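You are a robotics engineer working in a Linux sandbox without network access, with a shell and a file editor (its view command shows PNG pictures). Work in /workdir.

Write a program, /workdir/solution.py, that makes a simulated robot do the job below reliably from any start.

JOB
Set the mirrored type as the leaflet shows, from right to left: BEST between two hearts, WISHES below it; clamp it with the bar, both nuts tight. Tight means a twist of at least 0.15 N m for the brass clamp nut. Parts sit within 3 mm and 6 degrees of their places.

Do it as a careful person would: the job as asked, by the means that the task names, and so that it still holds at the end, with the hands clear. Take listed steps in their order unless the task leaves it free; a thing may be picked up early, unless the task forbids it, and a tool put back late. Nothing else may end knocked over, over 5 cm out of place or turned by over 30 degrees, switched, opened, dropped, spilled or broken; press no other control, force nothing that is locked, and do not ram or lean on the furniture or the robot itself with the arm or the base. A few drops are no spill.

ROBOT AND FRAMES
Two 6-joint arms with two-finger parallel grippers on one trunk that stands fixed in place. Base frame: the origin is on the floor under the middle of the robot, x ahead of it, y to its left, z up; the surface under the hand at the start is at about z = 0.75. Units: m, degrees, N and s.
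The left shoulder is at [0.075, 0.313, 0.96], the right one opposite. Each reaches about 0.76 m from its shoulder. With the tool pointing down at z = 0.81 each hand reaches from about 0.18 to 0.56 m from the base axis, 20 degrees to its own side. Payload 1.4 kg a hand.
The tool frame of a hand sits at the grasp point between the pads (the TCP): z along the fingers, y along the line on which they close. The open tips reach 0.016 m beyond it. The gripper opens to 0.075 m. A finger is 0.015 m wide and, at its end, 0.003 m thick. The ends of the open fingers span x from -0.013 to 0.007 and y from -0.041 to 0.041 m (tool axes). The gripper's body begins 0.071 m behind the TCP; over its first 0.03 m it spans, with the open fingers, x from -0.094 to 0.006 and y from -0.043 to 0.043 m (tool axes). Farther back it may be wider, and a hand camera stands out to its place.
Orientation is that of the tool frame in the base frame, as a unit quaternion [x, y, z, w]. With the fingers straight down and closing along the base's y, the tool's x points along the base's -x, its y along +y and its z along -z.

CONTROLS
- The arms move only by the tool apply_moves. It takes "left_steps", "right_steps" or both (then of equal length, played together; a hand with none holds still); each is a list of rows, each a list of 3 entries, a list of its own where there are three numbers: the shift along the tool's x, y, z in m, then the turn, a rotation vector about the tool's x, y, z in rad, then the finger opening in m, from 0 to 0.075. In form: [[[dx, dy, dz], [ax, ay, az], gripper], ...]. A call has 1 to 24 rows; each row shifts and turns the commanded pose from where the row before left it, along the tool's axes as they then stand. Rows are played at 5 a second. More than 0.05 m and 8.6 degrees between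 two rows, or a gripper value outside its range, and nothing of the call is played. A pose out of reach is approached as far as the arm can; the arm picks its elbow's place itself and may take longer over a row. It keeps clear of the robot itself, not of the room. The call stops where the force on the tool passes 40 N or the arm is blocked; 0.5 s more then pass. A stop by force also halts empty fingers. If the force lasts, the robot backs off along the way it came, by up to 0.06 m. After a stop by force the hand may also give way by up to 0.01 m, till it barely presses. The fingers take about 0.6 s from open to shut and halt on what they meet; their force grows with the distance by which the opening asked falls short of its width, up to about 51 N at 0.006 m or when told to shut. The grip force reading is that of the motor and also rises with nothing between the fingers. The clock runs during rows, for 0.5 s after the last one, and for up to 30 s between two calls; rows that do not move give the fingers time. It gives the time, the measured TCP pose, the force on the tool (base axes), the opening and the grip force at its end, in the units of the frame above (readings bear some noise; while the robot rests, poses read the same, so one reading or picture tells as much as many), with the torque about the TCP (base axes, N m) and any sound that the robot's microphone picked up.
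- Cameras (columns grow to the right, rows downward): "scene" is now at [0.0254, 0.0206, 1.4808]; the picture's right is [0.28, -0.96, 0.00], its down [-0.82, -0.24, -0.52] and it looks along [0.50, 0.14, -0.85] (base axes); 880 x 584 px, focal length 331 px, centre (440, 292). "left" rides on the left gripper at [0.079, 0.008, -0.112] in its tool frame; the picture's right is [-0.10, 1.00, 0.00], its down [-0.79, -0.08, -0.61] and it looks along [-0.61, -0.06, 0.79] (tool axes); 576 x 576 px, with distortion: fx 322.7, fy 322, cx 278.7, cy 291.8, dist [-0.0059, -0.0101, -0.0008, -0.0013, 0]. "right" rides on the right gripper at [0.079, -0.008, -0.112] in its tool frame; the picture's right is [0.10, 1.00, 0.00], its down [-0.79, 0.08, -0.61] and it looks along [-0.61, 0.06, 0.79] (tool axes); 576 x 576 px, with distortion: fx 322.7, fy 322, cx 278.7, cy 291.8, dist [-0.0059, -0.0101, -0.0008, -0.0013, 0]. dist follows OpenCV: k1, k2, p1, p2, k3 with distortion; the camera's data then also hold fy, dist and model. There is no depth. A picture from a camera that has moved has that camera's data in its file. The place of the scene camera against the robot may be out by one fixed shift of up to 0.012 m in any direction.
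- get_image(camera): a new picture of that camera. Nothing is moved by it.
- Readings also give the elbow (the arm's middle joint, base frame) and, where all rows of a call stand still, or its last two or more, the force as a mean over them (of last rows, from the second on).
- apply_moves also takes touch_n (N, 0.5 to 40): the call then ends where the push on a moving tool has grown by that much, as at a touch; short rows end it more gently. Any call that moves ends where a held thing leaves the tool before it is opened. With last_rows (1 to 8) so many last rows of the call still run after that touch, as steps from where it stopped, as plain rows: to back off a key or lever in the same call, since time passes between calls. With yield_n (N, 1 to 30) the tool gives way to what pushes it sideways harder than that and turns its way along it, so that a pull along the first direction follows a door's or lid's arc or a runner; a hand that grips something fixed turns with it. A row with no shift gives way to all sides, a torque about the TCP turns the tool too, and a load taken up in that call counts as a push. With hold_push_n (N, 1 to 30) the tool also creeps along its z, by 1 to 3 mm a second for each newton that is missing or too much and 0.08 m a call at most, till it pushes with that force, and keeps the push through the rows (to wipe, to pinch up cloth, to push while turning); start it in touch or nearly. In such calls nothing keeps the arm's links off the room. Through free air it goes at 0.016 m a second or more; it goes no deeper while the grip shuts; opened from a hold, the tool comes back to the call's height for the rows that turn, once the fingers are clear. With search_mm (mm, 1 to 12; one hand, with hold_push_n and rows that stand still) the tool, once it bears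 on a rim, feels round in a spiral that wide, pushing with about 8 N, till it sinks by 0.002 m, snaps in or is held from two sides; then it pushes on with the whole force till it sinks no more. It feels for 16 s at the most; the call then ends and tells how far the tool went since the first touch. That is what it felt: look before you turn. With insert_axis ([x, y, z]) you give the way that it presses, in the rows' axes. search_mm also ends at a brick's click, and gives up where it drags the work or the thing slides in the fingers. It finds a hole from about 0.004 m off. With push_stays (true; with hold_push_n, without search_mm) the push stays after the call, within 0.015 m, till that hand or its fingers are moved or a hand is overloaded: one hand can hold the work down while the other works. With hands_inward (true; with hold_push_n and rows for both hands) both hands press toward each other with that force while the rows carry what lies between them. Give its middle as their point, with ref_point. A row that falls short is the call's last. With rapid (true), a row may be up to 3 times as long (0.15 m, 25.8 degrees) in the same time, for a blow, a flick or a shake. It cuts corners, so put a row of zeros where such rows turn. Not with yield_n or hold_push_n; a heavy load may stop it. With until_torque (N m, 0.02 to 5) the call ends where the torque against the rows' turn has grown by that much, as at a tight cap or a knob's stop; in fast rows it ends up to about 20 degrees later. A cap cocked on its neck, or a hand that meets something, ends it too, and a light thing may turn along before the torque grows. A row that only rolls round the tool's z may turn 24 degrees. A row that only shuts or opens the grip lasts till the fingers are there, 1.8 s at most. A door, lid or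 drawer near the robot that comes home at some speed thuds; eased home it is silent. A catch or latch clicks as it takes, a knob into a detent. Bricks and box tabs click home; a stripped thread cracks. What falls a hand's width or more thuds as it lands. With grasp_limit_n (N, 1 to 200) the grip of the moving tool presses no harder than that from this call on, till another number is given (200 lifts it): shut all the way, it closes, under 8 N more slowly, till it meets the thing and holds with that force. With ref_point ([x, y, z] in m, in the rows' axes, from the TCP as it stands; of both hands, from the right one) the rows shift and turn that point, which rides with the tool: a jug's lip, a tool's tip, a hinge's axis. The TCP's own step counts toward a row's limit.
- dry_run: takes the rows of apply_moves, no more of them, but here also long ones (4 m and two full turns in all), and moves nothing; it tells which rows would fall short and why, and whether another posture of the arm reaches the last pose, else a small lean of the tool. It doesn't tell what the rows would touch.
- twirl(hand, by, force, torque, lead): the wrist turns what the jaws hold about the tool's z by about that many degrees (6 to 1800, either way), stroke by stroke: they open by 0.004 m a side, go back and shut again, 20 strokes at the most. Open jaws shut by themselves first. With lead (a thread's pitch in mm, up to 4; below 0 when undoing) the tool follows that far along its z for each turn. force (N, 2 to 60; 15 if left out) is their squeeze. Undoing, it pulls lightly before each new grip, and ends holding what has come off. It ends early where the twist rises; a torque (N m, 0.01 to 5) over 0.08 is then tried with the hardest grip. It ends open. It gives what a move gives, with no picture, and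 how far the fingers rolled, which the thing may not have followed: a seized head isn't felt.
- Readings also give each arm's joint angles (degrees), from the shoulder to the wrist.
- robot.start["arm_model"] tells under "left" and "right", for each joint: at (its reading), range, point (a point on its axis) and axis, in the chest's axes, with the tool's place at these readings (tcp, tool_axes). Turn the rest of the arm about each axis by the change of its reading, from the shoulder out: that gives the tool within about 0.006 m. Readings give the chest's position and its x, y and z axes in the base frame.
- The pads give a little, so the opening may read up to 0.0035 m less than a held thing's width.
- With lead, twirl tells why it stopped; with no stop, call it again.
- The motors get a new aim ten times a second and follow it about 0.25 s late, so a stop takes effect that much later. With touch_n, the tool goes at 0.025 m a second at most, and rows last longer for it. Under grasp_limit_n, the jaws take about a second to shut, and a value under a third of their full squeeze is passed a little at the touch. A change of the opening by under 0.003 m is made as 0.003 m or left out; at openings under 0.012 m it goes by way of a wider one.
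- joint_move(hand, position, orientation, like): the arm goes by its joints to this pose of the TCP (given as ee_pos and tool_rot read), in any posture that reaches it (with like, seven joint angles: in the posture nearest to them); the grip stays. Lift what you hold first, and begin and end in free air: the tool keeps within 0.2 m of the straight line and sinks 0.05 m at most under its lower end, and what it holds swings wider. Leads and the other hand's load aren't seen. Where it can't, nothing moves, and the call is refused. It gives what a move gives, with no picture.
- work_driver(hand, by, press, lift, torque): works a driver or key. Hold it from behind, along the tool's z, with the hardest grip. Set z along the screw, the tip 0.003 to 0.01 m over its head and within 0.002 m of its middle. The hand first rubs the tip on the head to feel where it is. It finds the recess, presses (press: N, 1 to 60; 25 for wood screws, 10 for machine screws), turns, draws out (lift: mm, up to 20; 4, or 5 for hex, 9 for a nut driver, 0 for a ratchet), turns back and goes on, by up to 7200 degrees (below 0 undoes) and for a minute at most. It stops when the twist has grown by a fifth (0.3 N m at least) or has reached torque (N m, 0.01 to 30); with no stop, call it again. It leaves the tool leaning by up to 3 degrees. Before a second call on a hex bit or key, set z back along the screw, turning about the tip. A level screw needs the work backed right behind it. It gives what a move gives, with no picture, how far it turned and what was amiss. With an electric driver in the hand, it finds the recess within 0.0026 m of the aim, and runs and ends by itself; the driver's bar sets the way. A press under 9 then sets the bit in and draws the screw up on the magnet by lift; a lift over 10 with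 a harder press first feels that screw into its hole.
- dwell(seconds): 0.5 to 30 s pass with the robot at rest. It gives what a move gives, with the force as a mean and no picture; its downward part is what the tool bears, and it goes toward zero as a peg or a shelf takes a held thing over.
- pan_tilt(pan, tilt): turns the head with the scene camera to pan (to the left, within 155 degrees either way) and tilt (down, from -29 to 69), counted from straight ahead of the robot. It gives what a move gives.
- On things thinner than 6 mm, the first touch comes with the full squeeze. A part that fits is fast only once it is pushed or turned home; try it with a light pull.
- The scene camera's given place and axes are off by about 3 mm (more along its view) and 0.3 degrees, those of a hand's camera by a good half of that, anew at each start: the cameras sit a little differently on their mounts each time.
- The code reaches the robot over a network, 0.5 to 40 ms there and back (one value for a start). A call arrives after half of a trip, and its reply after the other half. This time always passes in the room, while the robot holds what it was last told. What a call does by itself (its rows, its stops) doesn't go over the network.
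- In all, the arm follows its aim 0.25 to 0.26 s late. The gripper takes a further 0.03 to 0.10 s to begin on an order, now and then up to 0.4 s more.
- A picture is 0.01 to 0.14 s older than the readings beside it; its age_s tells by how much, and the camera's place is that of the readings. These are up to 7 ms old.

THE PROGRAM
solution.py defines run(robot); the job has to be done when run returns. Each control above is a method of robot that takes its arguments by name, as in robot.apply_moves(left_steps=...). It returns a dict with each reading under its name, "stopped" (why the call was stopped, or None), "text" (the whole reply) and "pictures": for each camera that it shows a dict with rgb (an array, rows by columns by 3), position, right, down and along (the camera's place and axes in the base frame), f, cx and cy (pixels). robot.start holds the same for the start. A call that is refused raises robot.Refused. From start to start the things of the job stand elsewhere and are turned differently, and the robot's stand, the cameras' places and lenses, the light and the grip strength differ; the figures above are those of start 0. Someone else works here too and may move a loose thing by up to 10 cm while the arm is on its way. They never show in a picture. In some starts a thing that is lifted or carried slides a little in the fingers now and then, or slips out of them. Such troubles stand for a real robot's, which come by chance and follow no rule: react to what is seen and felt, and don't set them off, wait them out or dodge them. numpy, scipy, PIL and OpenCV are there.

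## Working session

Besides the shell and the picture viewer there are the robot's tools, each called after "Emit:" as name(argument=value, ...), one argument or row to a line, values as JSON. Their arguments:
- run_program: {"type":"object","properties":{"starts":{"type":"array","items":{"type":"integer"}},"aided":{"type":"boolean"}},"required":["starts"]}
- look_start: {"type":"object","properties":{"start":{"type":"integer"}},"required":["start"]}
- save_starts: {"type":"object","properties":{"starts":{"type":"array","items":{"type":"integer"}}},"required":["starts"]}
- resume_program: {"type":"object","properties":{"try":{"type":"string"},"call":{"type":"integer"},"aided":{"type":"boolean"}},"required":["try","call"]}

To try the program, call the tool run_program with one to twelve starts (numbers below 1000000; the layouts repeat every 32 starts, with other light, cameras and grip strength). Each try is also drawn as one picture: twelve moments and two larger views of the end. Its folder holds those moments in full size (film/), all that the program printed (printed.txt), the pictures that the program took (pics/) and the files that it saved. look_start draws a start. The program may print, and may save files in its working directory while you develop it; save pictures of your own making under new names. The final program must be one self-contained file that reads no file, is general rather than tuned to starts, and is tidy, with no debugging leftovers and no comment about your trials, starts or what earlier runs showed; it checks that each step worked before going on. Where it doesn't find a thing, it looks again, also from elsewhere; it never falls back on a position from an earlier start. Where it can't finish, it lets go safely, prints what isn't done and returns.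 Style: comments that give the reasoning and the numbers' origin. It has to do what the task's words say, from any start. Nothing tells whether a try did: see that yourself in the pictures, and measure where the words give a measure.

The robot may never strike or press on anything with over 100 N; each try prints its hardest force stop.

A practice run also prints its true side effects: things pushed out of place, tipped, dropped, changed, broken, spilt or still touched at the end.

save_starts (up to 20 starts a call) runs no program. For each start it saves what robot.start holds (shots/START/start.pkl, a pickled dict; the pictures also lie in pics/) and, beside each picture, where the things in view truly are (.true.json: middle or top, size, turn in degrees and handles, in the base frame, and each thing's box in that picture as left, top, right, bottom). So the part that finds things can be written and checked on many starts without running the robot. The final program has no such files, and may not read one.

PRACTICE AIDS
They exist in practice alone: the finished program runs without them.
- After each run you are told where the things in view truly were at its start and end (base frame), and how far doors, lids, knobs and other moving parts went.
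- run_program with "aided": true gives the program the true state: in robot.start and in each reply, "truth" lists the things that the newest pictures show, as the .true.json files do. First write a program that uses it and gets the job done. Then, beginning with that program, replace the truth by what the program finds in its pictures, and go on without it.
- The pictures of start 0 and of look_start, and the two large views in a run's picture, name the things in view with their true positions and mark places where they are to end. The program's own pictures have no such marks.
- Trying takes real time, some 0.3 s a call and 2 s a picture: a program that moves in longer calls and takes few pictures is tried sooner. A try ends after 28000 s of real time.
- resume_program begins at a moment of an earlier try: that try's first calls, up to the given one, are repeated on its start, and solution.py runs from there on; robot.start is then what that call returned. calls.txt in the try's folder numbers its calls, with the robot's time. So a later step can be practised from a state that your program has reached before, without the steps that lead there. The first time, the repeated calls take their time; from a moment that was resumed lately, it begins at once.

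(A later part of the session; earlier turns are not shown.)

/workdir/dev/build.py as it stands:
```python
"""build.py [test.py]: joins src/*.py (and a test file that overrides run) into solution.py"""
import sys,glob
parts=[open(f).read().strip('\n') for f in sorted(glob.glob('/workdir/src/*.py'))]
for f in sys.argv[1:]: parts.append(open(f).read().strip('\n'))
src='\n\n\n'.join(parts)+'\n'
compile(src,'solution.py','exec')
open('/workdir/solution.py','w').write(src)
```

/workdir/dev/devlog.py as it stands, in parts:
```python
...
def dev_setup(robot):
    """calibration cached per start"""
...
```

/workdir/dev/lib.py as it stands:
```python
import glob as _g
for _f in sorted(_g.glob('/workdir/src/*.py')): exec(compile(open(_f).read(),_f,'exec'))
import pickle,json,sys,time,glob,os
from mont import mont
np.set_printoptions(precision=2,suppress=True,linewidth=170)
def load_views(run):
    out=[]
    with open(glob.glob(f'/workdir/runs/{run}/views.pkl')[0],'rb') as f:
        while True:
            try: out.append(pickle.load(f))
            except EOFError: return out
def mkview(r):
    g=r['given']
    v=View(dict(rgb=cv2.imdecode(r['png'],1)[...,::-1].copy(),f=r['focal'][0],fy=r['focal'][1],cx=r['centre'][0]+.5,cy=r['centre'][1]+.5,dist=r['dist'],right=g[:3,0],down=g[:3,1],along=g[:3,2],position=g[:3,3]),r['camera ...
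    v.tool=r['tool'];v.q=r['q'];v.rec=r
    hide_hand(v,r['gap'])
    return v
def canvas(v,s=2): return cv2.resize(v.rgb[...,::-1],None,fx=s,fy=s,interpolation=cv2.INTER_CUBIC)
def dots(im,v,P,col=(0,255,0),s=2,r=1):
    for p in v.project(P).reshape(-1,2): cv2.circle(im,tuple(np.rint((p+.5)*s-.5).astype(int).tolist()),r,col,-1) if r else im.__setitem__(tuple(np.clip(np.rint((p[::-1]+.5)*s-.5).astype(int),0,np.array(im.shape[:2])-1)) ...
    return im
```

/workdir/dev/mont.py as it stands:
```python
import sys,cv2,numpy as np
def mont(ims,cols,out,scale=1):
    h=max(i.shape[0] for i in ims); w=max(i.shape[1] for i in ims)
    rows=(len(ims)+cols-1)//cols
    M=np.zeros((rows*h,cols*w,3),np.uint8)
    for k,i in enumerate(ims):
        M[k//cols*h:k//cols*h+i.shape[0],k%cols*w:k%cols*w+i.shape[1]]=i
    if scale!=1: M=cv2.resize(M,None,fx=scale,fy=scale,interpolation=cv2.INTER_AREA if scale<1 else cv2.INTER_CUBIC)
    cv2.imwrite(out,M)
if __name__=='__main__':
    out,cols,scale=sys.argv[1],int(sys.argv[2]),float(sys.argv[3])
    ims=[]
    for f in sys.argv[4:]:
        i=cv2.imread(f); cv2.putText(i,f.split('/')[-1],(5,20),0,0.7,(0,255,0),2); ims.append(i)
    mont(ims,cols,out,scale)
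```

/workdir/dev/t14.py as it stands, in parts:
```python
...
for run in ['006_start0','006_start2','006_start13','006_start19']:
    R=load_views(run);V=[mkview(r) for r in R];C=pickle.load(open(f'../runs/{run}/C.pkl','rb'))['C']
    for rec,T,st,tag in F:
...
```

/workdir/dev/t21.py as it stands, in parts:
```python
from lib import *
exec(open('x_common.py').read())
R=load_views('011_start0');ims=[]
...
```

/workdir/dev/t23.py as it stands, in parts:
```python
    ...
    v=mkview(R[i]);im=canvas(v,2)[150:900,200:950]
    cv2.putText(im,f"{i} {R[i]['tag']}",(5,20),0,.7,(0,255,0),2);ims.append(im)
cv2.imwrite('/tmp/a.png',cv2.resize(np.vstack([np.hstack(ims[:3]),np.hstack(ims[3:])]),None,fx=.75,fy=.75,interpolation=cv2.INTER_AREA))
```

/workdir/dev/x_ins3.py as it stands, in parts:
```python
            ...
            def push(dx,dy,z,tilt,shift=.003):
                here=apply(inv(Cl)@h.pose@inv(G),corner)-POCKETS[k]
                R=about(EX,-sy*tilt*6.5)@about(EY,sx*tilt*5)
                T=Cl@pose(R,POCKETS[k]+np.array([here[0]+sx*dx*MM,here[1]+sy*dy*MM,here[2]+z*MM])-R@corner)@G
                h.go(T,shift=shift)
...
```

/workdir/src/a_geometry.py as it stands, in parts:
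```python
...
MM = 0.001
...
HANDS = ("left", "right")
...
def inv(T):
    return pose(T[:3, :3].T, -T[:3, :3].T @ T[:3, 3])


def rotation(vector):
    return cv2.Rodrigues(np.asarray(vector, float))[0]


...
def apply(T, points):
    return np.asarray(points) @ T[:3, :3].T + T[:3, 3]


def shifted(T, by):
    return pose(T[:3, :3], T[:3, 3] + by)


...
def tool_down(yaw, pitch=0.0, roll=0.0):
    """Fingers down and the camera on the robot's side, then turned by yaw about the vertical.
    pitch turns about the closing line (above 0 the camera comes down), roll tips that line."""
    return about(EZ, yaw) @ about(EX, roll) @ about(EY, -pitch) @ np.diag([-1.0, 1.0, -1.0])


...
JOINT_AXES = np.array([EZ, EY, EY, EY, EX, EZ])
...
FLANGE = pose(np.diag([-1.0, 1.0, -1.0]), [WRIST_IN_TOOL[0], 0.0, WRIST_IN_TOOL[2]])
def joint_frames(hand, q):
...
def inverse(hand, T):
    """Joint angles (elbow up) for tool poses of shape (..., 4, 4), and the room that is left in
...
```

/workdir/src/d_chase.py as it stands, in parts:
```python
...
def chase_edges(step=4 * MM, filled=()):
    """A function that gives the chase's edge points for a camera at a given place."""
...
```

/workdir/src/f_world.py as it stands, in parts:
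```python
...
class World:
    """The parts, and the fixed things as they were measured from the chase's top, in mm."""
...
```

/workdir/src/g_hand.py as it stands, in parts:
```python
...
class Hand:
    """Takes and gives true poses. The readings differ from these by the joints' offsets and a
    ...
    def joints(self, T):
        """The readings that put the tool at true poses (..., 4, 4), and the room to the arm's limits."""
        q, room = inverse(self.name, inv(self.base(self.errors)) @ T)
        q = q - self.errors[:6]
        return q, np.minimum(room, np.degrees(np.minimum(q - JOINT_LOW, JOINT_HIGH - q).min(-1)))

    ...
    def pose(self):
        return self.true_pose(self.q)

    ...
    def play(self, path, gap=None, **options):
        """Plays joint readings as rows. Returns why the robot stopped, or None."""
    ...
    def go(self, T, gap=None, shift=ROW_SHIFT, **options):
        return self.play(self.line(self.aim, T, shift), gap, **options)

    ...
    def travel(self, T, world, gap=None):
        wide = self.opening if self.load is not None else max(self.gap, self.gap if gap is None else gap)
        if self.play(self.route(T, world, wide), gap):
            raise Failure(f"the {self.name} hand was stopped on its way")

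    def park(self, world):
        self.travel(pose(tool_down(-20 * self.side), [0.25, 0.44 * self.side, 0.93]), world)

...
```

View /tmp/a.png

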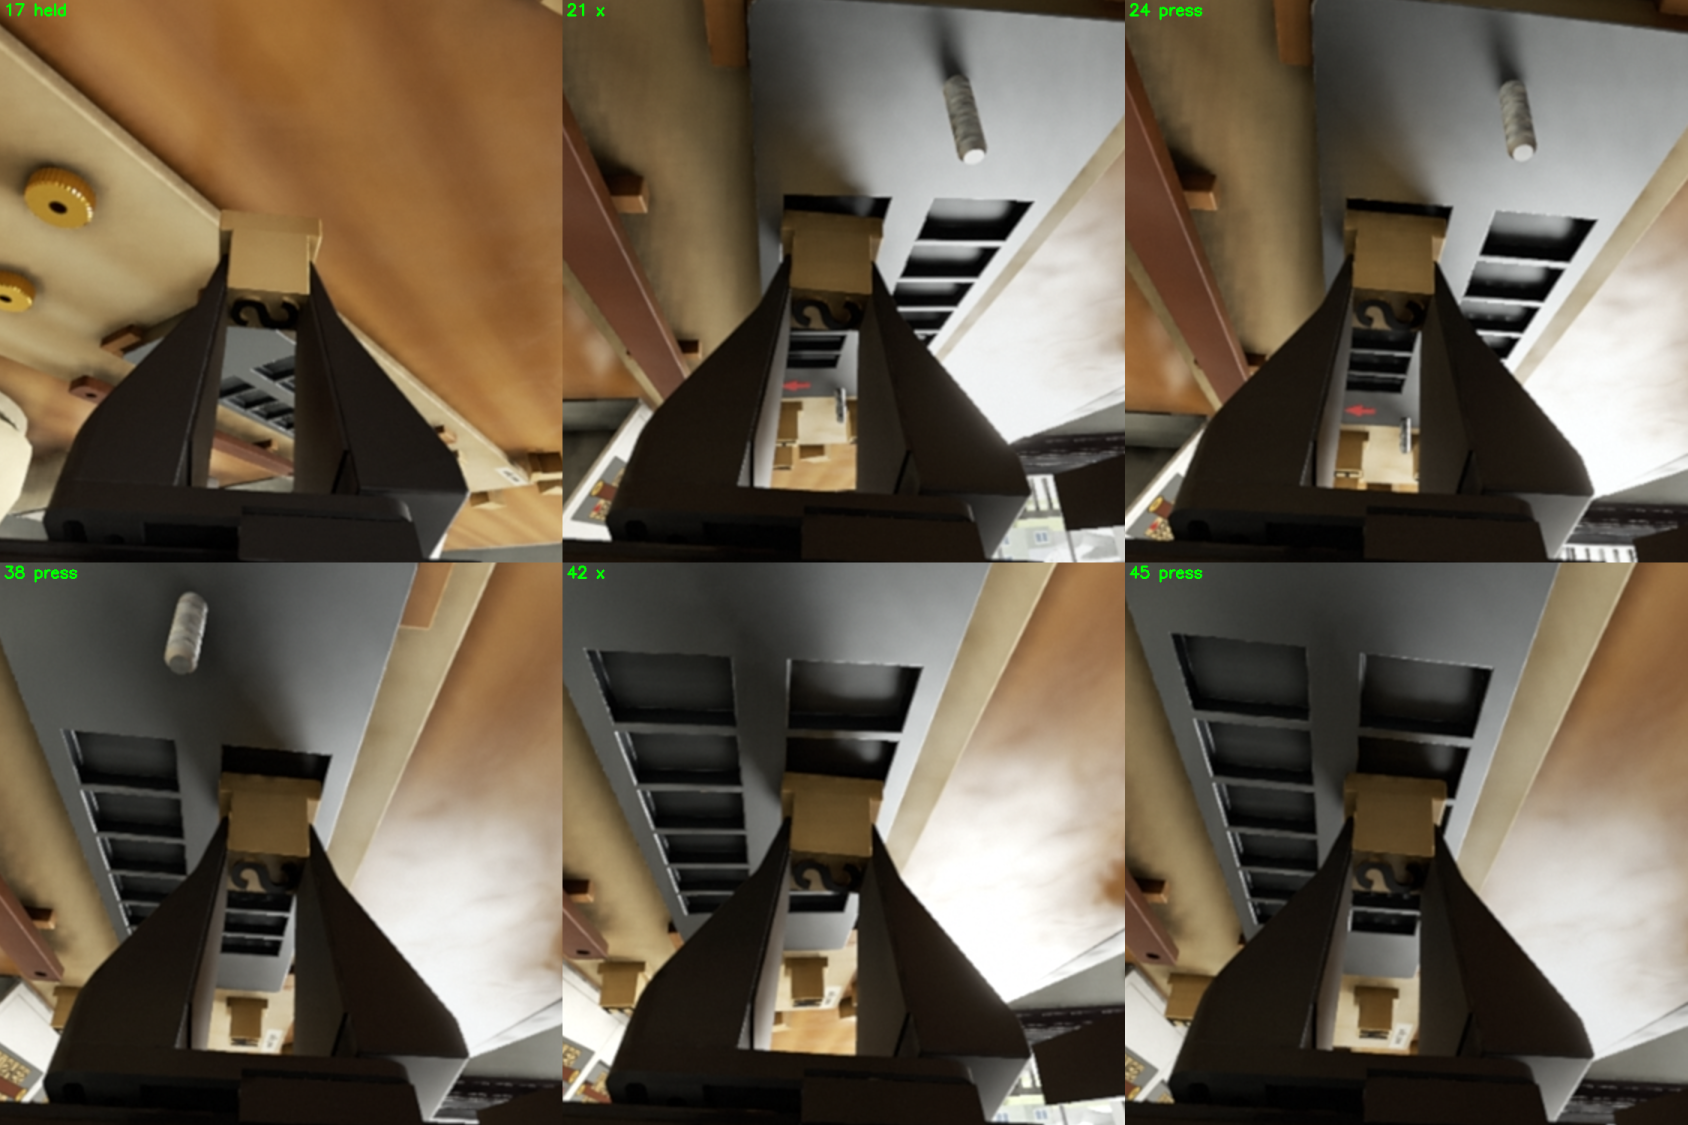

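```bash
cd /workdir/dev; cat > t24.py <<'E'
from lib import *
exec(open('x_common.py').read())
run=sys.argv[1]
R=load_views(run);C=pickle.load(open(f'../runs/{run}/C.pkl','rb'))['C']
ims=[]
for i in map(int,sys.argv[2:]):
    v=mkview(R[i]);im=canvas(v,3)
    E=chase_edges(1*MM)(apply(inv(C),v.camera[:3,3]))
    dots(im,v,apply(C,E[:,:3]),(0,255,0),3,1)
    im=im[150:1200,350:1400]
    cv2.putText(im,f"{i} {R[i]['tag']}",(5,20),0,.7,(0,255,0),2);ims.append(im)
mont(ims,2,'/tmp/a.png',.8)
E
python3 t24.py 012_start0 39 40 41 45
```

```text
(no output)
```

View /tmp/a.png

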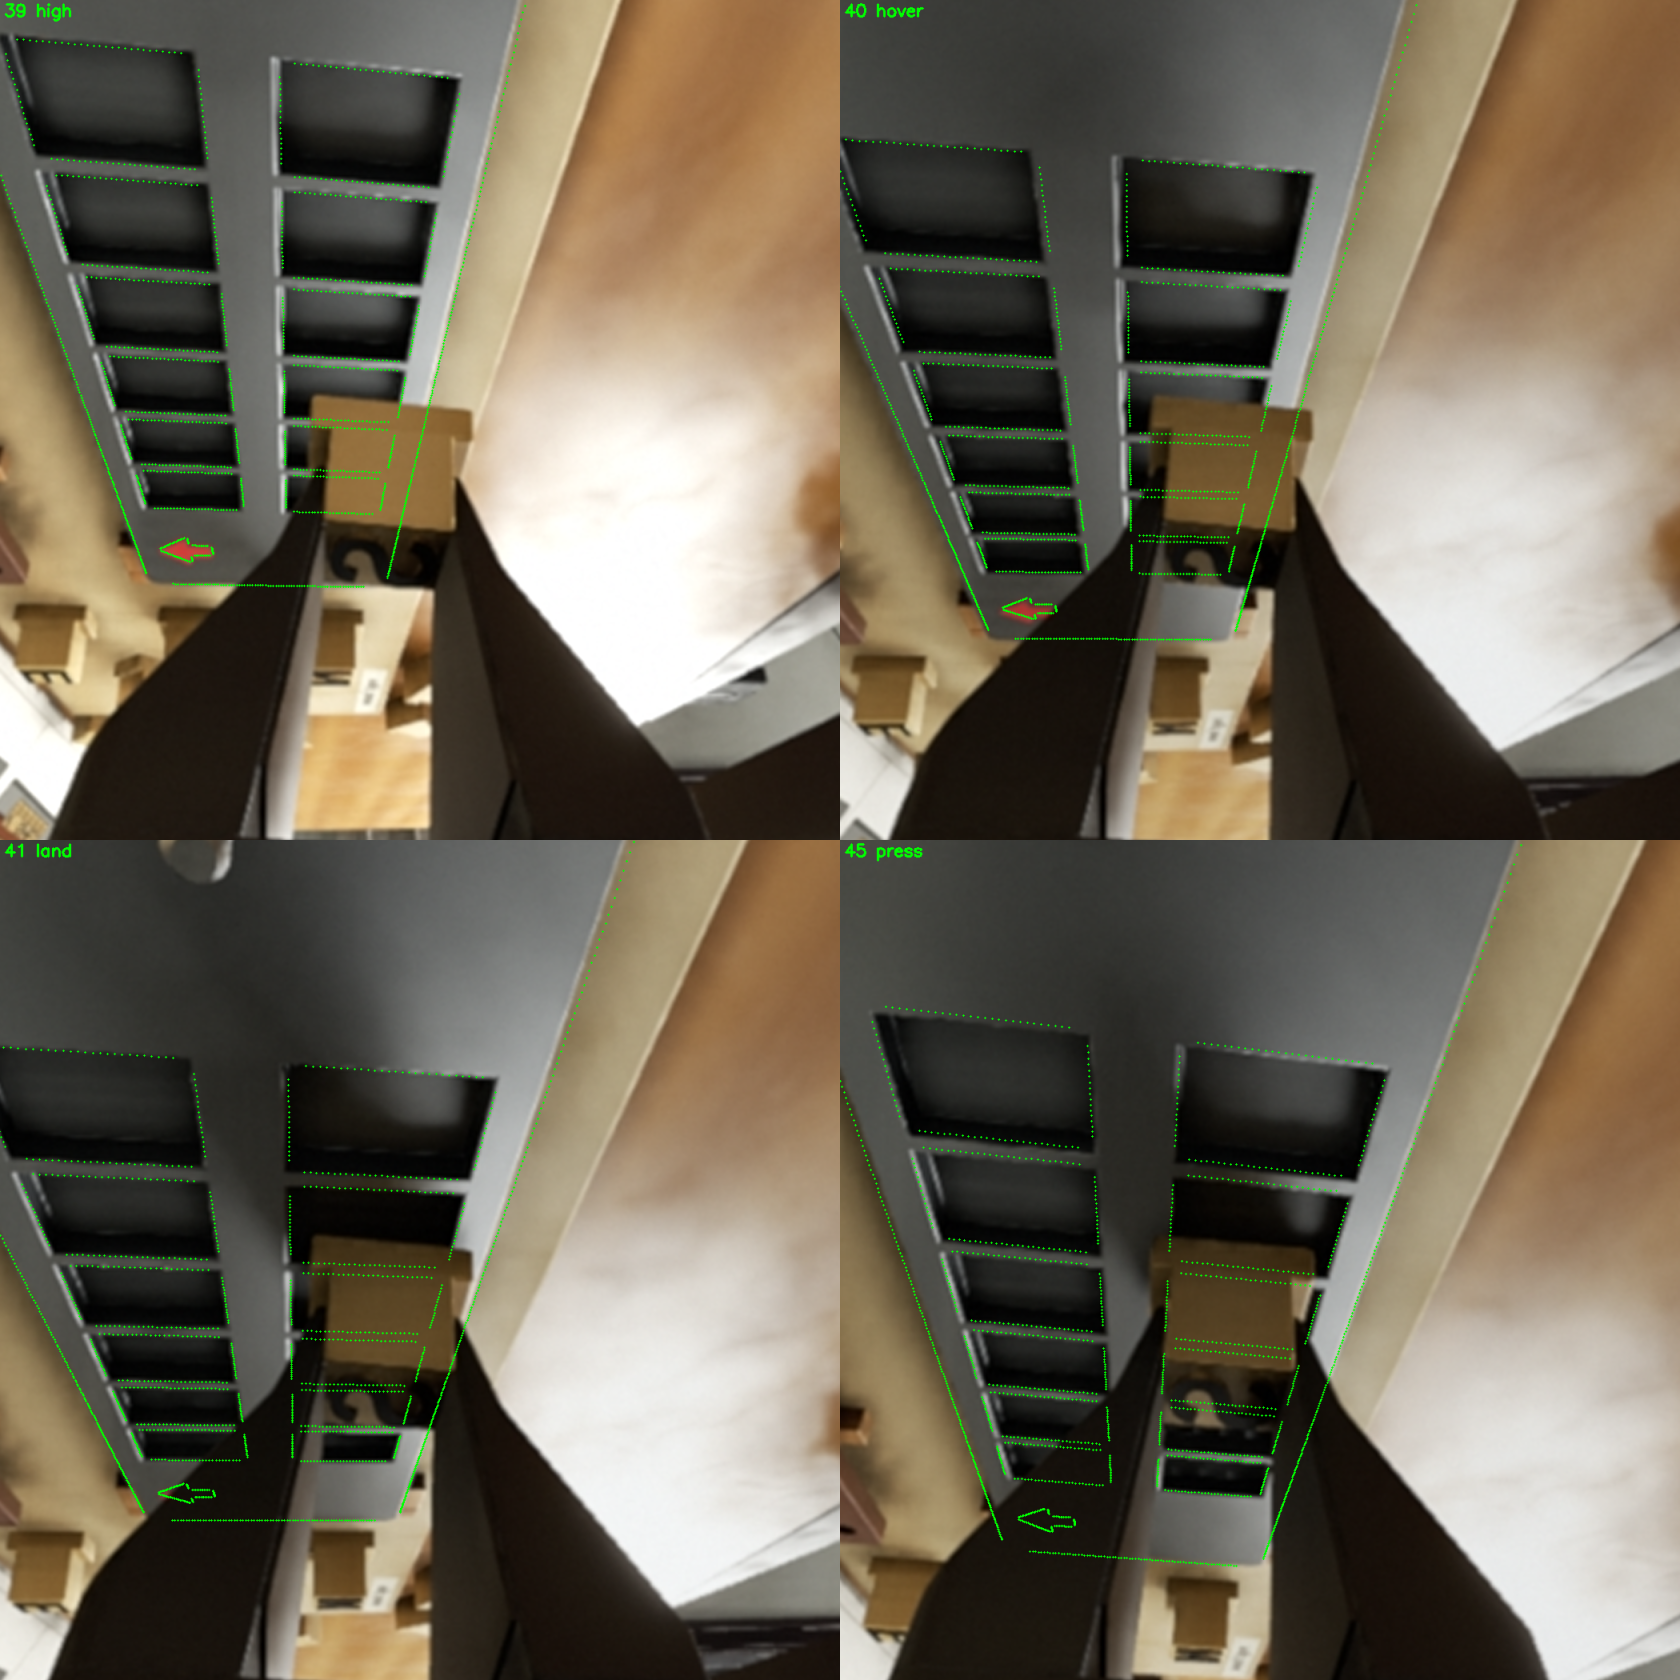

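```bash
cd /workdir; cat >> dev/devlog.py <<'E'
_play=Hand.play
def _logged_play(self,*a,**k):
    r=_play(self,*a,**k)
    with open('moves.pkl','ab') as f: pickle.dump(dict(hand=self.name,q=self.q,cmd=inverse(self.name,self.command)[0],F=self.reply[self.name+'_ft_force'],M=self.reply[self.name+'_ft_torque'],stopped=r,tag=getattr(self,'tag',''),clock=self.reply['clock'],gap=self.opening),f)
    return r
Hand.play=_logged_play
E
cat > dev/x_stiff.py <<'E'
def run(robot):
    rng=np.random.default_rng(1)
    H,C=dev_setup(robot);W=World(C)
    for h in H.values():
        for yaw,pitch in ((90*h.side,-15*1),(0,15)):
            opts=[pose(tool_down(y,p),apply(C,[-0.0,0.09*h.side,.05])) for y in (yaw,-yaw) for p in (pitch,-pitch,2*pitch)]
            T=max(opts,key=h.room)
            h.travel(T,W,0.0);h.tag='free'
            for k in range(6):
                h.go(shifted(T,rng.normal(0,.008,3))@pose(rotation(rng.normal(0,.04,3))));h.play([h.joints(h.aim)[0]]*3)
            h.tag='contact'
            T=shifted(T,[0,0,-.035]);h.go(T,shift=.01)
            for k in range(10):
                h.go(shifted(T,[rng.normal(0,.006),rng.normal(0,.006),-rng.uniform(.006,.022)])@pose(rotation(rng.normal(0,.01,3))),shift=.01);h.play([h.joints(h.aim)[0]]*3)
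            h.tag='';h.go(shifted(T,[0,0,.06]))
        h.park(W)
E
python3 dev/build.py dev/devlog.py dev/x_stiff.py; ls dev/cache
```

```text
0.1591_0.4962_1.1099_0.0254_0.0206_1.4808.pkl
0.1811_0.4762_1.0849_0.0212_-0.0115_1.4750.pkl
0.1911_0.4612_1.0845_0.0330_-0.0165_1.4877.pkl
0.2213_0.1503_1.0866_0.0352_0.0250_1.4932.pkl
```

Emit:
run_program(
  starts=[0,19],
  aided=true,
)

```text
start 0: the program ran to its end; ended at 153 s after 144 calls; force stops 0; side effects: none; picture: runs/013_start0/film.png
truly, at the start (base frame, m): heart type block middle [0.367, 0.367, 0.76], turned 137.0 degrees; letter b type block middle [0.557, -0.202, 0.774], turned 0.0 degrees; letter e type block middle [0.519, 0.284, 0.774], turned 43.0 degrees; letter s type block middle [0.357, -0.13, 0.765], turned -133.0 degrees; letter t type block middle [0.448, 0.399, 0.76], turned -176.0 degrees; heart type block middle [0.254, -0.139, 0.765], turned -60.0 degrees; letter w type block middle [0.567, 0.391, 0.76], turned 109.0 degrees; letter i type block middle [0.439, -0.214, 0.774], turned -100.0 degrees; letter s type block middle [0.394, -0.264, 0.774], turned 16.0 degrees; letter h type block middle [0.451, -0.287, 0.774], turned 69.0 degrees; letter e type block middle [0.549, 0.22, 0.774], turned -90.0 degrees; letter s type block middle [0.364, 0.301, 0.76], turned -14.0 degrees; clamp bar middle [0.551, 0.04, 0.771], turned -90.0 degrees; brass clamp nut middle [0.499, -0.152, 0.764], turned 17.0 degrees; brass clamp nut middle [0.424, -0.169, 0.764], turned -164.0 degrees; letter a type block middle [0.489, 0.33, 0.774], turned -90.0 degrees
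truly, at the end (base frame, m): heart type block middle [0.367, 0.367, 0.76], turned 137.0 degrees; letter b type block middle [0.557, -0.202, 0.774], turned 0.0 degrees; letter e type block middle [0.52, 0.284, 0.774], turned 43.0 degrees; letter s type block middle [0.357, -0.13, 0.765], turned -133.0 degrees; letter t type block middle [0.448, 0.399, 0.76], turned -176.0 degrees; heart type block middle [0.254, -0.139, 0.765], turned -60.0 degrees; letter w type block middle [0.567, 0.391, 0.76], turned 109.0 degrees; letter i type block middle [0.439, -0.214, 0.774], turned -100.0 degrees; letter s type block middle [0.394, -0.264, 0.774], turned 16.0 degrees; letter h type block middle [0.451, -0.287, 0.774], turned 69.0 degrees; letter e type block middle [0.55, 0.22, 0.774], turned -90.0 degrees; letter s type block middle [0.364, 0.301, 0.76], turned -14.0 degrees; clamp bar middle [0.552, 0.04, 0.771], turned -90.0 degrees; brass clamp nut middle [0.5, -0.152, 0.764], turned 17.0 degrees; brass clamp nut middle [0.425, -0.169, 0.764], turned -164.0 degrees; letter a type block middle [0.49, 0.33, 0.774], turned -90.0 degrees

start 19: the program ran to its end; ended at 153 s after 144 calls; force stops 0; side effects: none; picture: runs/013_start19/film.png
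truly, at the start (base frame, m): heart type block middle [0.444, 0.264, 0.774], turned -134.0 degrees; letter b type block middle [0.596, -0.172, 0.774], turned 32.0 degrees; letter e type block middle [0.549, 0.223, 0.774], turned 21.0 degrees; letter s type block middle [0.537, -0.179, 0.774], turned 53.0 degrees; letter t type block middle [0.603, 0.332, 0.77], turned -146.0 degrees; heart type block middle [0.603, -0.243, 0.774], turned 159.0 degrees; letter w type block middle [0.463, 0.342, 0.76], turned 68.0 degrees; letter i type block middle [0.395, -0.179, 0.765], turned 172.0 degrees; letter s type block middle [0.531, -0.376, 0.764], turned 6.0 degrees; letter h type block middle [0.458, -0.321, 0.774], turned 141.0 degrees; letter e type block middle [0.599, 0.17, 0.774], turned -90.0 degrees; letter s type block middle [0.419, 0.206, 0.76], turned 170.0 degrees; clamp bar middle [0.601, -0.01, 0.771], turned -90.0 degrees; brass clamp nut middle [0.577, -0.352, 0.762], turned -4.0 degrees; brass clamp nut middle [0.379, -0.284, 0.755], turned -105.0 degrees; letter a type block middle [0.539, 0.28, 0.774], turned -90.0 degrees
truly, at the end (base frame, m): heart type block middle [0.444, 0.264, 0.774], turned -134.0 degrees; letter b type block middle [0.596, -0.172, 0.774], turned 32.0 degrees; letter e type block middle [0.549, 0.223, 0.774], turned 21.0 degrees; letter s type block middle [0.537, -0.179, 0.774], turned 53.0 degrees; letter t type block middle [0.603, 0.332, 0.77], turned -145.0 degrees; heart type block middle [0.603, -0.243, 0.774], turned 159.0 degrees; letter w type block middle [0.463, 0.342, 0.76], turned 68.0 degrees; letter i type block middle [0.395, -0.179, 0.765], turned 172.0 degrees; letter s type block middle [0.531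, -0.376, 0.764], turned 6.0 degrees; letter h type block middle [0.458, -0.321, 0.774], turned 141.0 degrees; letter e type block middle [0.599, 0.17, 0.774], turned -90.0 degrees; letter s type block middle [0.419, 0.206, 0.76], turned 170.0 degrees; clamp bar middle [0.601, -0.01, 0.771], turned -90.0 degrees; brass clamp nut middle [0.577, -0.352, 0.762], turned -4.0 degrees; brass clamp nut middle [0.379, -0.284, 0.755], turned -105.0 degrees; letter a type block middle [0.539, 0.28, 0.774], turned -90.0 degrees
```

```bash
cd /workdir/dev; cat >> lib.py <<'E'
def load_all(path):
    out=[]
    with open(path,'rb') as f:
        while True:
            try: out.append(pickle.load(f))
            except EOFError: return out
E
cat > t25.py <<'E'
from lib import *
def jac(hand,q):
    fr=joint_frames(hand,q);p=(fr[-1]@FLANGE)[:3,3]
    ax=np.array([f[:3,:3]@a for f,a in zip(fr,JOINT_AXES)])
    return np.concatenate([np.cross(ax,p-np.array([f[:3,3] for f in fr])),ax],1).T
for s in (0,19):
  M=load_all(f'../runs/013_start{s}/moves.pkl')
  for hn in HANDS:
    m=[r for r in M if r['hand']==hn and r['tag']][1::2]
    tau=np.array([-jac(hn,r['q']).T@np.concatenate([r['F'],r['M']]) for r in m]);dq=np.array([r['cmd']-r['q'] for r in m]);free=np.array([r['tag']=='free' for r in m])
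    print(s,hn)
    for j in range(6):
        A=np.stack([dq[:,j],np.ones(len(dq))],1);c=np.linalg.lstsq(A,tau[:,j],rcond=None)[0]
        print('  j',j+1,'K %.1f off %.2f res %.3f'%(c[0],c[1],(A@c-tau[:,j]).std()),'free dq',np.degrees(dq[free,j]).round(2),'contact range',np.degrees([dq[~free,j].min(),dq[~free,j].max()]))
E
python3 t25.py
```

```text
0 left
  j 1 K 44.5 off 0.09 res 0.285 free dq [-0.51  0.05 -0.17 -0.07  0.01  0.25 -0.08  0.04  0.05 -0.24 -0.09 -0.15] contact range [-0.43  0.49]
  j 2 K 59.5 off 0.10 res 0.654 free dq [-0.73  0.24  0.31 -0.54  0.04  1.05  0.26 -0.17  0.35 -0.2   0.63 -0.01] contact range [0.73 3.56]
  j 3 K 63.4 off 0.26 res 0.792 free dq [ 0.81 -0.28  0.09  0.54 -0.   -0.54  0.16  0.08  0.08  0.03 -0.57 -0.56] contact range [-0.51  1.03]
  j 4 K 13.3 off 0.14 res 0.586 free dq [-1.05  0.26 -0.08 -0.34 -0.53 -0.11 -0.34  0.04 -0.17 -0.31  0.66  0.2 ] contact range [-4.04  1.28]
  j 5 K 12.1 off 0.01 res 0.102 free dq [ 0.42 -0.33 -0.17  0.06 -0.26 -0.26  0.03  0.11 -0.05  0.11  0.22  0.26] contact range [-1.05  0.73]
  j 6 K 7.6 off -0.00 res 0.090 free dq [ 0.09 -0.23  0.14 -0.17  0.27 -0.39 -0.23  0.33 -0.55  0.09  0.36 -0.25] contact range [-1.01  0.9 ]
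0 right
  j 1 K 52.7 off 0.04 res 0.314 free dq [-0.34  0.13 -0.04 -0.48 -0.13 -0.41  0.03 -0.15 -0.01 -0.2   0.13  0.18] contact range [-0.82  0.63]
  j 2 K 62.9 off 0.13 res 0.869 free dq [ 0.39 -0.57  0.01  0.4  -0.62 -0.3   0.03  0.64 -0.31  0.85 -0.66 -0.15] contact range [0.6  2.69]
  j 3 K 70.2 off 0.17 res 0.728 free dq [-0.62  0.2   0.38 -0.3  -0.03 -0.17 -0.52 -0.72  0.1  -0.75 -0.04 -0.47] contact range [-0.7   1.87]
  j 4 K 4.7 off -0.05 res 0.711 free dq [ 0.67 -0.   -0.15  0.28 -0.    0.27  0.33  0.39 -0.38  0.63 -0.08  0.46] contact range [-3.71  2.05]
  j 5 K 10.6 off -0.01 res 0.119 free dq [ 0.02 -0.16 -0.22  0.2  -0.14  0.24 -0.27  0.11  0.1  -0.12  0.11  0.15] contact range [-0.91  1.29]
  j 6 K 11.7 off -0.04 res 0.099 free dq [ 0.44  0.08  0.11  0.48  0.06  0.24 -0.08  0.16  0.28 -0.32  0.21 -0.14] contact range [-0.51  0.84]
19 left
  j 1 K 34.0 off 0.05 res 0.341 free dq [-0.02  0.24 -0.04 -0.12  0.03  0.1  -0.01  0.39  0.15 -0.13  0.25 -0.09] contact range [-0.44  0.52]
  j 2 K 53.8 off -0.02 res 1.075 free dq [ 0.05  0.94  0.81 -0.18 -0.12  1.17 -0.19 -0.21  0.85 -0.25  0.71 -0.38] contact range [0.64 2.97]
  j 3 K 82.0 off 0.29 res 1.016 free dq [-0.82 -0.86 -1.16 -0.43 -0.28 -0.34  0.24 -0.03 -0.92 -0.17 -0.81  0.36] contact range [-0.36  1.18]
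  j 4 K 10.3 off -0.05 res 0.937 free dq [ 0.38  0.69  0.55 -0.05 -0.08  0.6  -0.71  0.25  0.37 -0.53  0.51 -0.63] contact range [-2.72  2.21]
  j 5 K 10.9 off 0.02 res 0.121 free dq [ 0.18 -0.34 -0.12  0.44 -0.48 -0.26  0.24 -0.09  0.1   0.37 -0.15  0.23] contact range [-0.92  0.69]
  j 6 K 11.5 off -0.02 res 0.145 free dq [-0.37 -0.48  0.1  -0.27  0.1  -0.1  -0.35  0.08 -0.23  0.07  0.23 -0.05] contact range [-0.6  0.5]
19 right
  j 1 K 65.0 off 0.14 res 0.290 free dq [-0.07  0.06 -0.04 -0.33  0.05 -0.34  0.02 -0.2  -0.19 -0.08 -0.07 -0.21] contact range [-0.86  0.59]
  j 2 K 55.4 off 0.18 res 0.979 free dq [ 0.64 -0.32  0.37  0.84 -0.06  0.67 -0.23  0.35 -0.56  0.5  -0.76 -0.48] contact range [0.58 2.75]
  j 3 K 78.5 off 0.37 res 0.839 free dq [-0.57 -0.61 -0.64 -1.17 -0.53 -0.8  -0.12 -0.21  0.29 -0.26  0.26 -0.53] contact range [-0.75  1.16]
  j 4 K 5.5 off -0.08 res 0.785 free dq [ 0.21 -0.    0.31  0.56  0.16  0.26 -0.1   0.06 -0.41  0.01 -0.13  0.42] contact range [-3.24  2.63]
  j 5 K 10.5 off 0.01 res 0.120 free dq [-0.24  0.43 -0.02  0.36  0.07  0.27 -0.22  0.1   0.23 -0.15  0.16  0.32] contact range [-0.75  0.97]
  j 6 K 7.2 off -0.01 res 0.110 free dq [ 0.03 -0.12  0.01  0.23 -0.2   0.11 -0.14  0.16  0.17 -0.12 -0.07 -0.14] contact range [-0.36  0.93]
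```

```bash
cd /workdir/dev
cat x_survey.py t12.py t13.py; fc-list 2>/dev/null | head; find / -iname "*.ttf" -o -iname "*.otf" 2>/dev/null | head; cat > t26.py <<'E'
from lib import *
ims=[]
for s in (0,2,13,19):
    R=load_views(f'006_start{s}');print(s,[(i,r['hand'][0],r['tag'][:3]) for i,r in enumerate(R) if r['tag']!='calib'])
R=load_views('006_start13')
ims=[canvas(mkview(r),1) for r in R if r['tag'].startswith('sur')][:12]
mont(ims,3,'/tmp/a.png',1)
E
python3 t26.py
```

```text
def run(robot):
    H={n:Hand(robot,n) for n in HANDS}
    for h in H.values(): h.park()
    C=find_chase(robot); dbg('chase',C[:3,3]*1000,heading(C[:3,0]))
    truth={}
    for h in H.values():
        h.tag='calib'; calibrate(h,C); dbg(h.name,len(h.samples),np.degrees(h.errors[:6]),h.errors[6:9]*1000,np.degrees(h.errors[9:12]),h.errors[12:15]*1000)
        h.tag='survey'
        for x,y,yaw in ((0.07,0.2,0),(0.07,0.32,0),(-0.05,0.34,0),(-0.05,0.2,0),(-0.17,0.22,0)):
            for pitch in (0,10,20,30):
                T=h.viewpoint(apply(C,[x,y*h.side,0]),tool_down(yaw,pitch),0.26)
                if h.room(T)>5: break
            h.swing_to(T); h.look()
        tr=h.reply['truth']
        bar=[t for t in robot.start['truth'] if t['name']=='clamp bar']
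        off=C[:3,3]-np.array(bar[0]['centre'])+[0.096,0,0] if bar else np.zeros(3); off[2]=0
        things={tuple(t['centre']):t for r in _LOG for t in (r['truth'] or [])+robot.start['truth'] if ('block' in t['name'] or 'nut' in t['name']) and (t['centre'][1]-C[1,3])*h.side>0}
        for t in things.values():
            p=np.array(t['centre'])+off
            h.tag='close '+t['name']
            yaw0=heading(p-ARM_BASE[h.name])
            opts=[h.viewpoint(p,tool_down(yaw0+np.random.uniform(-60,60),pitch),0.19,26) for pitch in (0,0,10,10,20,20,30)]
            opts=[T for T in opts if h.room(T)>5 and T[2,3]>0.815 and T[0,3]<C[0,3]+0.09]
            if opts: h.swing_to(opts[0],0.045); h.look()
        h.swing_to(pose(tool_down(0),[0.3,h.side*0.3,0.9]),0.075)
        h.park()
    pickle.dump(dict(C=C),open('C.pkl','wb'))
    if len([t for t in robot.start['truth'] if t['centre']==[0.367, 0.367, 0.76]]):
        L,R=H['left'],H['right']
        R.swing_to(pose(tool_down(90,45),[0.33,-0.13,0.85]))
        R.tag='gripper';poses=[]
        for yaw,gap in ((0,0.075),(0,0.0),(-90,0.0),(-90,0.075),(-90,0.03),(-135,0.03),(60,0.03)):
            L.swing_to(pose(tool_down(yaw),[0.33,0.08,0.88]),gap);L.go(L.aim);R.look();poses.append((L.pose,gap))
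        pickle.dump(poses,open('poses.pkl','wb'))
        L.tag='pocket'
        for y in (0.06,0.0):
            L.swing_to(pose(tool_down(-90,20),apply(C,[0,y,0.08])),0.075)
            L.swing_to(pose(tool_down(-90,35),apply(C,[-0.02,y,0.05])),0.075);L.look()
from lib import *
from scipy.optimize import least_squares
def model(fx=15,fy=10,bx=11,by=10,fh=8,top=14.2,step=1.5):
    out=[]
    o=np.array([[fx,-15],[fx,-15+fh],[bx,-15+fh],[bx,top],[-bx,top],[-bx,-15+fh],[-fx,-15+fh],[-fx,-15]])*MM
    lab=[]
    for s in (1,-1):
        c=np.column_stack([o[:,0],np.full(8,s*fy*MM),o[:,1]])
        for k in range(8):
            n={0:2,1:2,2:9,3:9,4:9,5:2,6:2,7:12}[k]
            a,b=c[k],c[(k+1)%8];t=np.linspace(.2,.8,n)[:,None] if n<3 else np.linspace(.1,.9,n)[:,None]
            out.append(np.column_stack([a+t*(b-a),np.tile(np.append(unit(b-a),0),(n,1))]))
    for p in o:
        t=np.linspace(-.8,.8,8)*fy*MM
        out.append(np.column_stack([np.full(8,p[0]),t,np.full(8,p[1]),np.tile([0,1,0,0],(8,1))]))
    return np.concatenate(out),[(np.array([-fx,-fy,-15])*MM,np.array([fx,fy,-15+fh])*MM),(np.array([-bx,-by,-15])*MM,np.array([bx,by,top])*MM)]
def vis(E,boxes,eye):
    d=eye-E[:,:3]+1e-9;ok=np.ones(len(E),bool)
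    for lo,hi in boxes:
        a,b=(lo+.1*MM-E[:,:3])/d,(hi-.1*MM-E[:,:3])/d
        ok&=~((np.minimum(a,b).max(1)<np.maximum(a,b).min(1))&(np.maximum(a,b).min(1)>0))
    return ok
E0,B0=model()
fits=[];ims=[]
for run in ['006_start0','006_start2','006_start13','006_start19']:
    V=load_views(run);C=pickle.load(open(f'../runs/{run}/C.pkl','rb'))['C']
    for r in V:
        if not(r['tag'].startswith('close') and 'block' in r['tag']): continue
        v=mkview(r);v.free=(v.light>np.log(40)).astype(np.uint8)|1
        p=apply(v.tool,r['mount'][:3,3]+0.19*np.array([-np.sin(np.radians(26)),0,np.cos(np.radians(26))]))
        maps=edge_maps(v,(ANY,),1);best=[]
        for st,R0,dz in (('up',np.eye(3),.015),('side',about(EX,90),.010),('front',about(EY,100),.0135)):
          for yaw in range(0,180 if st=='up' else 360,8):
            T=pose(about(EZ,yaw)@R0,p)
            E=E0[vis(E0,B0,apply(inv(T),v.camera[:3,3]))]
            sc,sh=shift_scores(v,maps,T,E,14,1);d,rr=np.unravel_index(sc.argmax(),sc.shape)
            best.append((sc.max(),st,moved_in_picture(v,T,sh[[rr,d]])))
        best.sort(key=lambda b:-b[0]);res=[]
        for sc,st,T in best[:5]:
            T,share,n=fit_pose([v],lambda eye:E0[vis(E0,B0,eye)],T,loose(6,4),(4,3,2,2));res.append((share,st,T,sc))
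        share,st,T,sc=max(res,key=lambda f:f[0])
        print(run,r['tag'],st,round(sc,2),round(share,2),(T[:3,3]-p)*1000)
        if share>0.6: fits.append((v,T,st,r['tag']))
        x,y=np.rint(v.project(T[:3,3])).astype(int)
        im=canvas(v,3);dots(im,v,apply(T,E0[vis(E0,B0,apply(inv(T),v.camera[:3,3])),:3]),s=3,r=1)
        ims.append(im[max(y*3-130,0):y*3+130,x*3-130:x*3+130])
mont(ims[:30],6,'/tmp/a.png')
pickle.dump([(v.rec,T,st,tag) for v,T,st,tag in fits],open('/tmp/fits.pkl','wb'))
P=np.array([15,10,11,8,14.2])
for it in range(3):
    mk=lambda P:model(P[0],P[1],P[2],P[1],P[3],P[4])
    E,B=mk(P);data=[]
    for v,T,st,tag in fits:
        ok=vis(E,B,apply(inv(T),v.camera[:3,3]));loc,px,n=edge_pixels(v,inv(v.camera)@T,E[ok])
        o,s=find_edges(v,px,n,E[ok,6],2);g=s>0.02;data.append((v,T,np.flatnonzero(ok)[g],(px+o[:,None]*n)[g],n[g]))
    def res(x):
        Pp=np.array([15,x[0],x[1],x[2],x[3]]);E,_=mk(Pp);out=[]
        for k,(v,T,i,t,n) in enumerate(data):
            d=x[4+6*k:10+6*k];out.append(((v.project(apply(T@nudge(d*[MM,MM,MM,.02,.02,.02]),E[i,:3]))-t)*n).sum(1));out.append(d*.1)
        return np.concatenate(out)
    x=least_squares(res,np.concatenate([P[1:],np.zeros(6*len(data))]),loss='cauchy',f_scale=.4,max_nfev=8).x
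    P[1:]=x[:4];print(P,np.median(abs(res(x))))
    fits=[(v,T@nudge(x[4+6*k:10+6*k]*[MM,MM,MM,.02,.02,.02]),st,tag) for k,(v,T,st,tag) in enumerate(fits)]
pickle.dump([(v.rec,T,st,tag) for v,T,st,tag in fits],open('/tmp/fits.pkl','wb'))
from lib import *
F=pickle.load(open('/tmp/fits.pkl','rb'))
ims=[]
g=(np.arange(-60,60)+.5)*0.2*MM
for rec,T,st,tag in F:
    if st!='up': continue
    v=mkview(rec)
    if T[2,2]>.995: print(rec['hand'][0],round(T[2,3]*1000,1),end='; ')
    P=np.stack(np.broadcast_arrays(-g[:,None],-g[None,:],0.015),-1)
    im=v.sample(v.rgb,v.project(apply(T,P)))[...,::-1].copy();ims.append(im)
mont(ims,11,'/tmp/a.png')
0 [(5, 'l', 'sur'), (6, 'l', 'sur'), (7, 'l', 'sur'), (8, 'l', 'sur'), (9, 'l', 'sur'), (10, 'l', 'clo'), (11, 'l', 'clo'), (12, 'l', 'clo'), (13, 'l', 'clo'), (14, 'l', 'clo'), (15, 'l', 'clo'), (16, 'l', 'clo'), (17, 'l', 'clo'), (23, 'r', 'sur'), (24, 'r', 'sur'), (25, 'r', 'sur'), (26, 'r', 'sur'), (27, 'r', 'sur'), (28, 'r', 'clo'), (29, 'r', 'clo'), (30, 'r', 'clo'), (31, 'r', 'clo'), (32, 'r', 'clo'), (33, 'r', 'clo'), (34, 'r', 'clo'), (35, 'r', 'clo'), (36, 'r', 'gri'), (37, 'r', 'gri'), (38, 'r', 'gri'), (39, 'r', 'gri'), (40, 'r', 'gri'), (41, 'r', 'gri'), (42, 'r', 'gri'), (43, 'l', 'poc'), (44, 'l', 'poc')]
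2 [(5, 'l', 'sur'), (6, 'l', 'sur'), (7, 'l', 'sur'), (8, 'l', 'sur'), (9, 'l', 'sur'), (10, 'l', 'clo'), (11, 'l', 'clo'), (12, 'l', 'clo'), (13, 'l', 'clo'), (14, 'l', 'clo'), (15, 'l', 'clo'), (16, 'l', 'clo'), (17, 'l', 'clo'), (18, 'l', 'clo'), (24, 'r', 'sur'), (25, 'r', 'sur'), (26, 'r', 'sur'), (27, 'r', 'sur'), (28, 'r', 'sur'), (29, 'r', 'clo'), (30, 'r', 'clo'), (31, 'r', 'clo'), (32, 'r', 'clo'), (33, 'r', 'clo'), (34, 'r', 'clo'), (35, 'r', 'clo'), (36, 'r', 'clo')]
13 [(5, 'l', 'sur'), (6, 'l', 'sur'), (7, 'l', 'sur'), (8, 'l', 'sur'), (9, 'l', 'sur'), (10, 'l', 'clo'), (11, 'l', 'clo'), (12, 'l', 'clo'), (13, 'l', 'clo'), (14, 'l', 'clo'), (15, 'l', 'clo'), (16, 'l', 'clo'), (17, 'l', 'clo'), (18, 'l', 'clo'), (24, 'r', 'sur'), (25, 'r', 'sur'), (26, 'r', 'sur'), (27, 'r', 'sur'), (28, 'r', 'sur'), (29, 'r', 'clo'), (30, 'r', 'clo'), (31, 'r', 'clo'), (32, 'r', 'clo'), (33, 'r', 'clo'), (34, 'r', 'clo'), (35, 'r', 'clo'), (36, 'r', 'clo')]
19 [(5, 'l', 'sur'), (6, 'l', 'sur'), (7, 'l', 'sur'), (8, 'l', 'sur'), (9, 'l', 'sur'), (10, 'l', 'clo'), (11, 'l', 'clo'), (12, 'l', 'clo'), (13, 'l', 'clo'), (14, 'l', 'clo'), (15, 'l', 'clo'), (16, 'l', 'clo'), (17, 'l', 'clo'), (18, 'l', 'clo'), (24, 'r', 'sur'), (25, 'r', 'sur'), (26, 'r', 'sur'), (27, 'r', 'sur'), (28, 'r', 'sur'), (29, 'r', 'clo'), (30, 'r', 'clo'), (31, 'r', 'clo'), (32, 'r', 'clo'), (33, 'r', 'clo'), (34, 'r', 'clo'), (35, 'r', 'clo')]
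```

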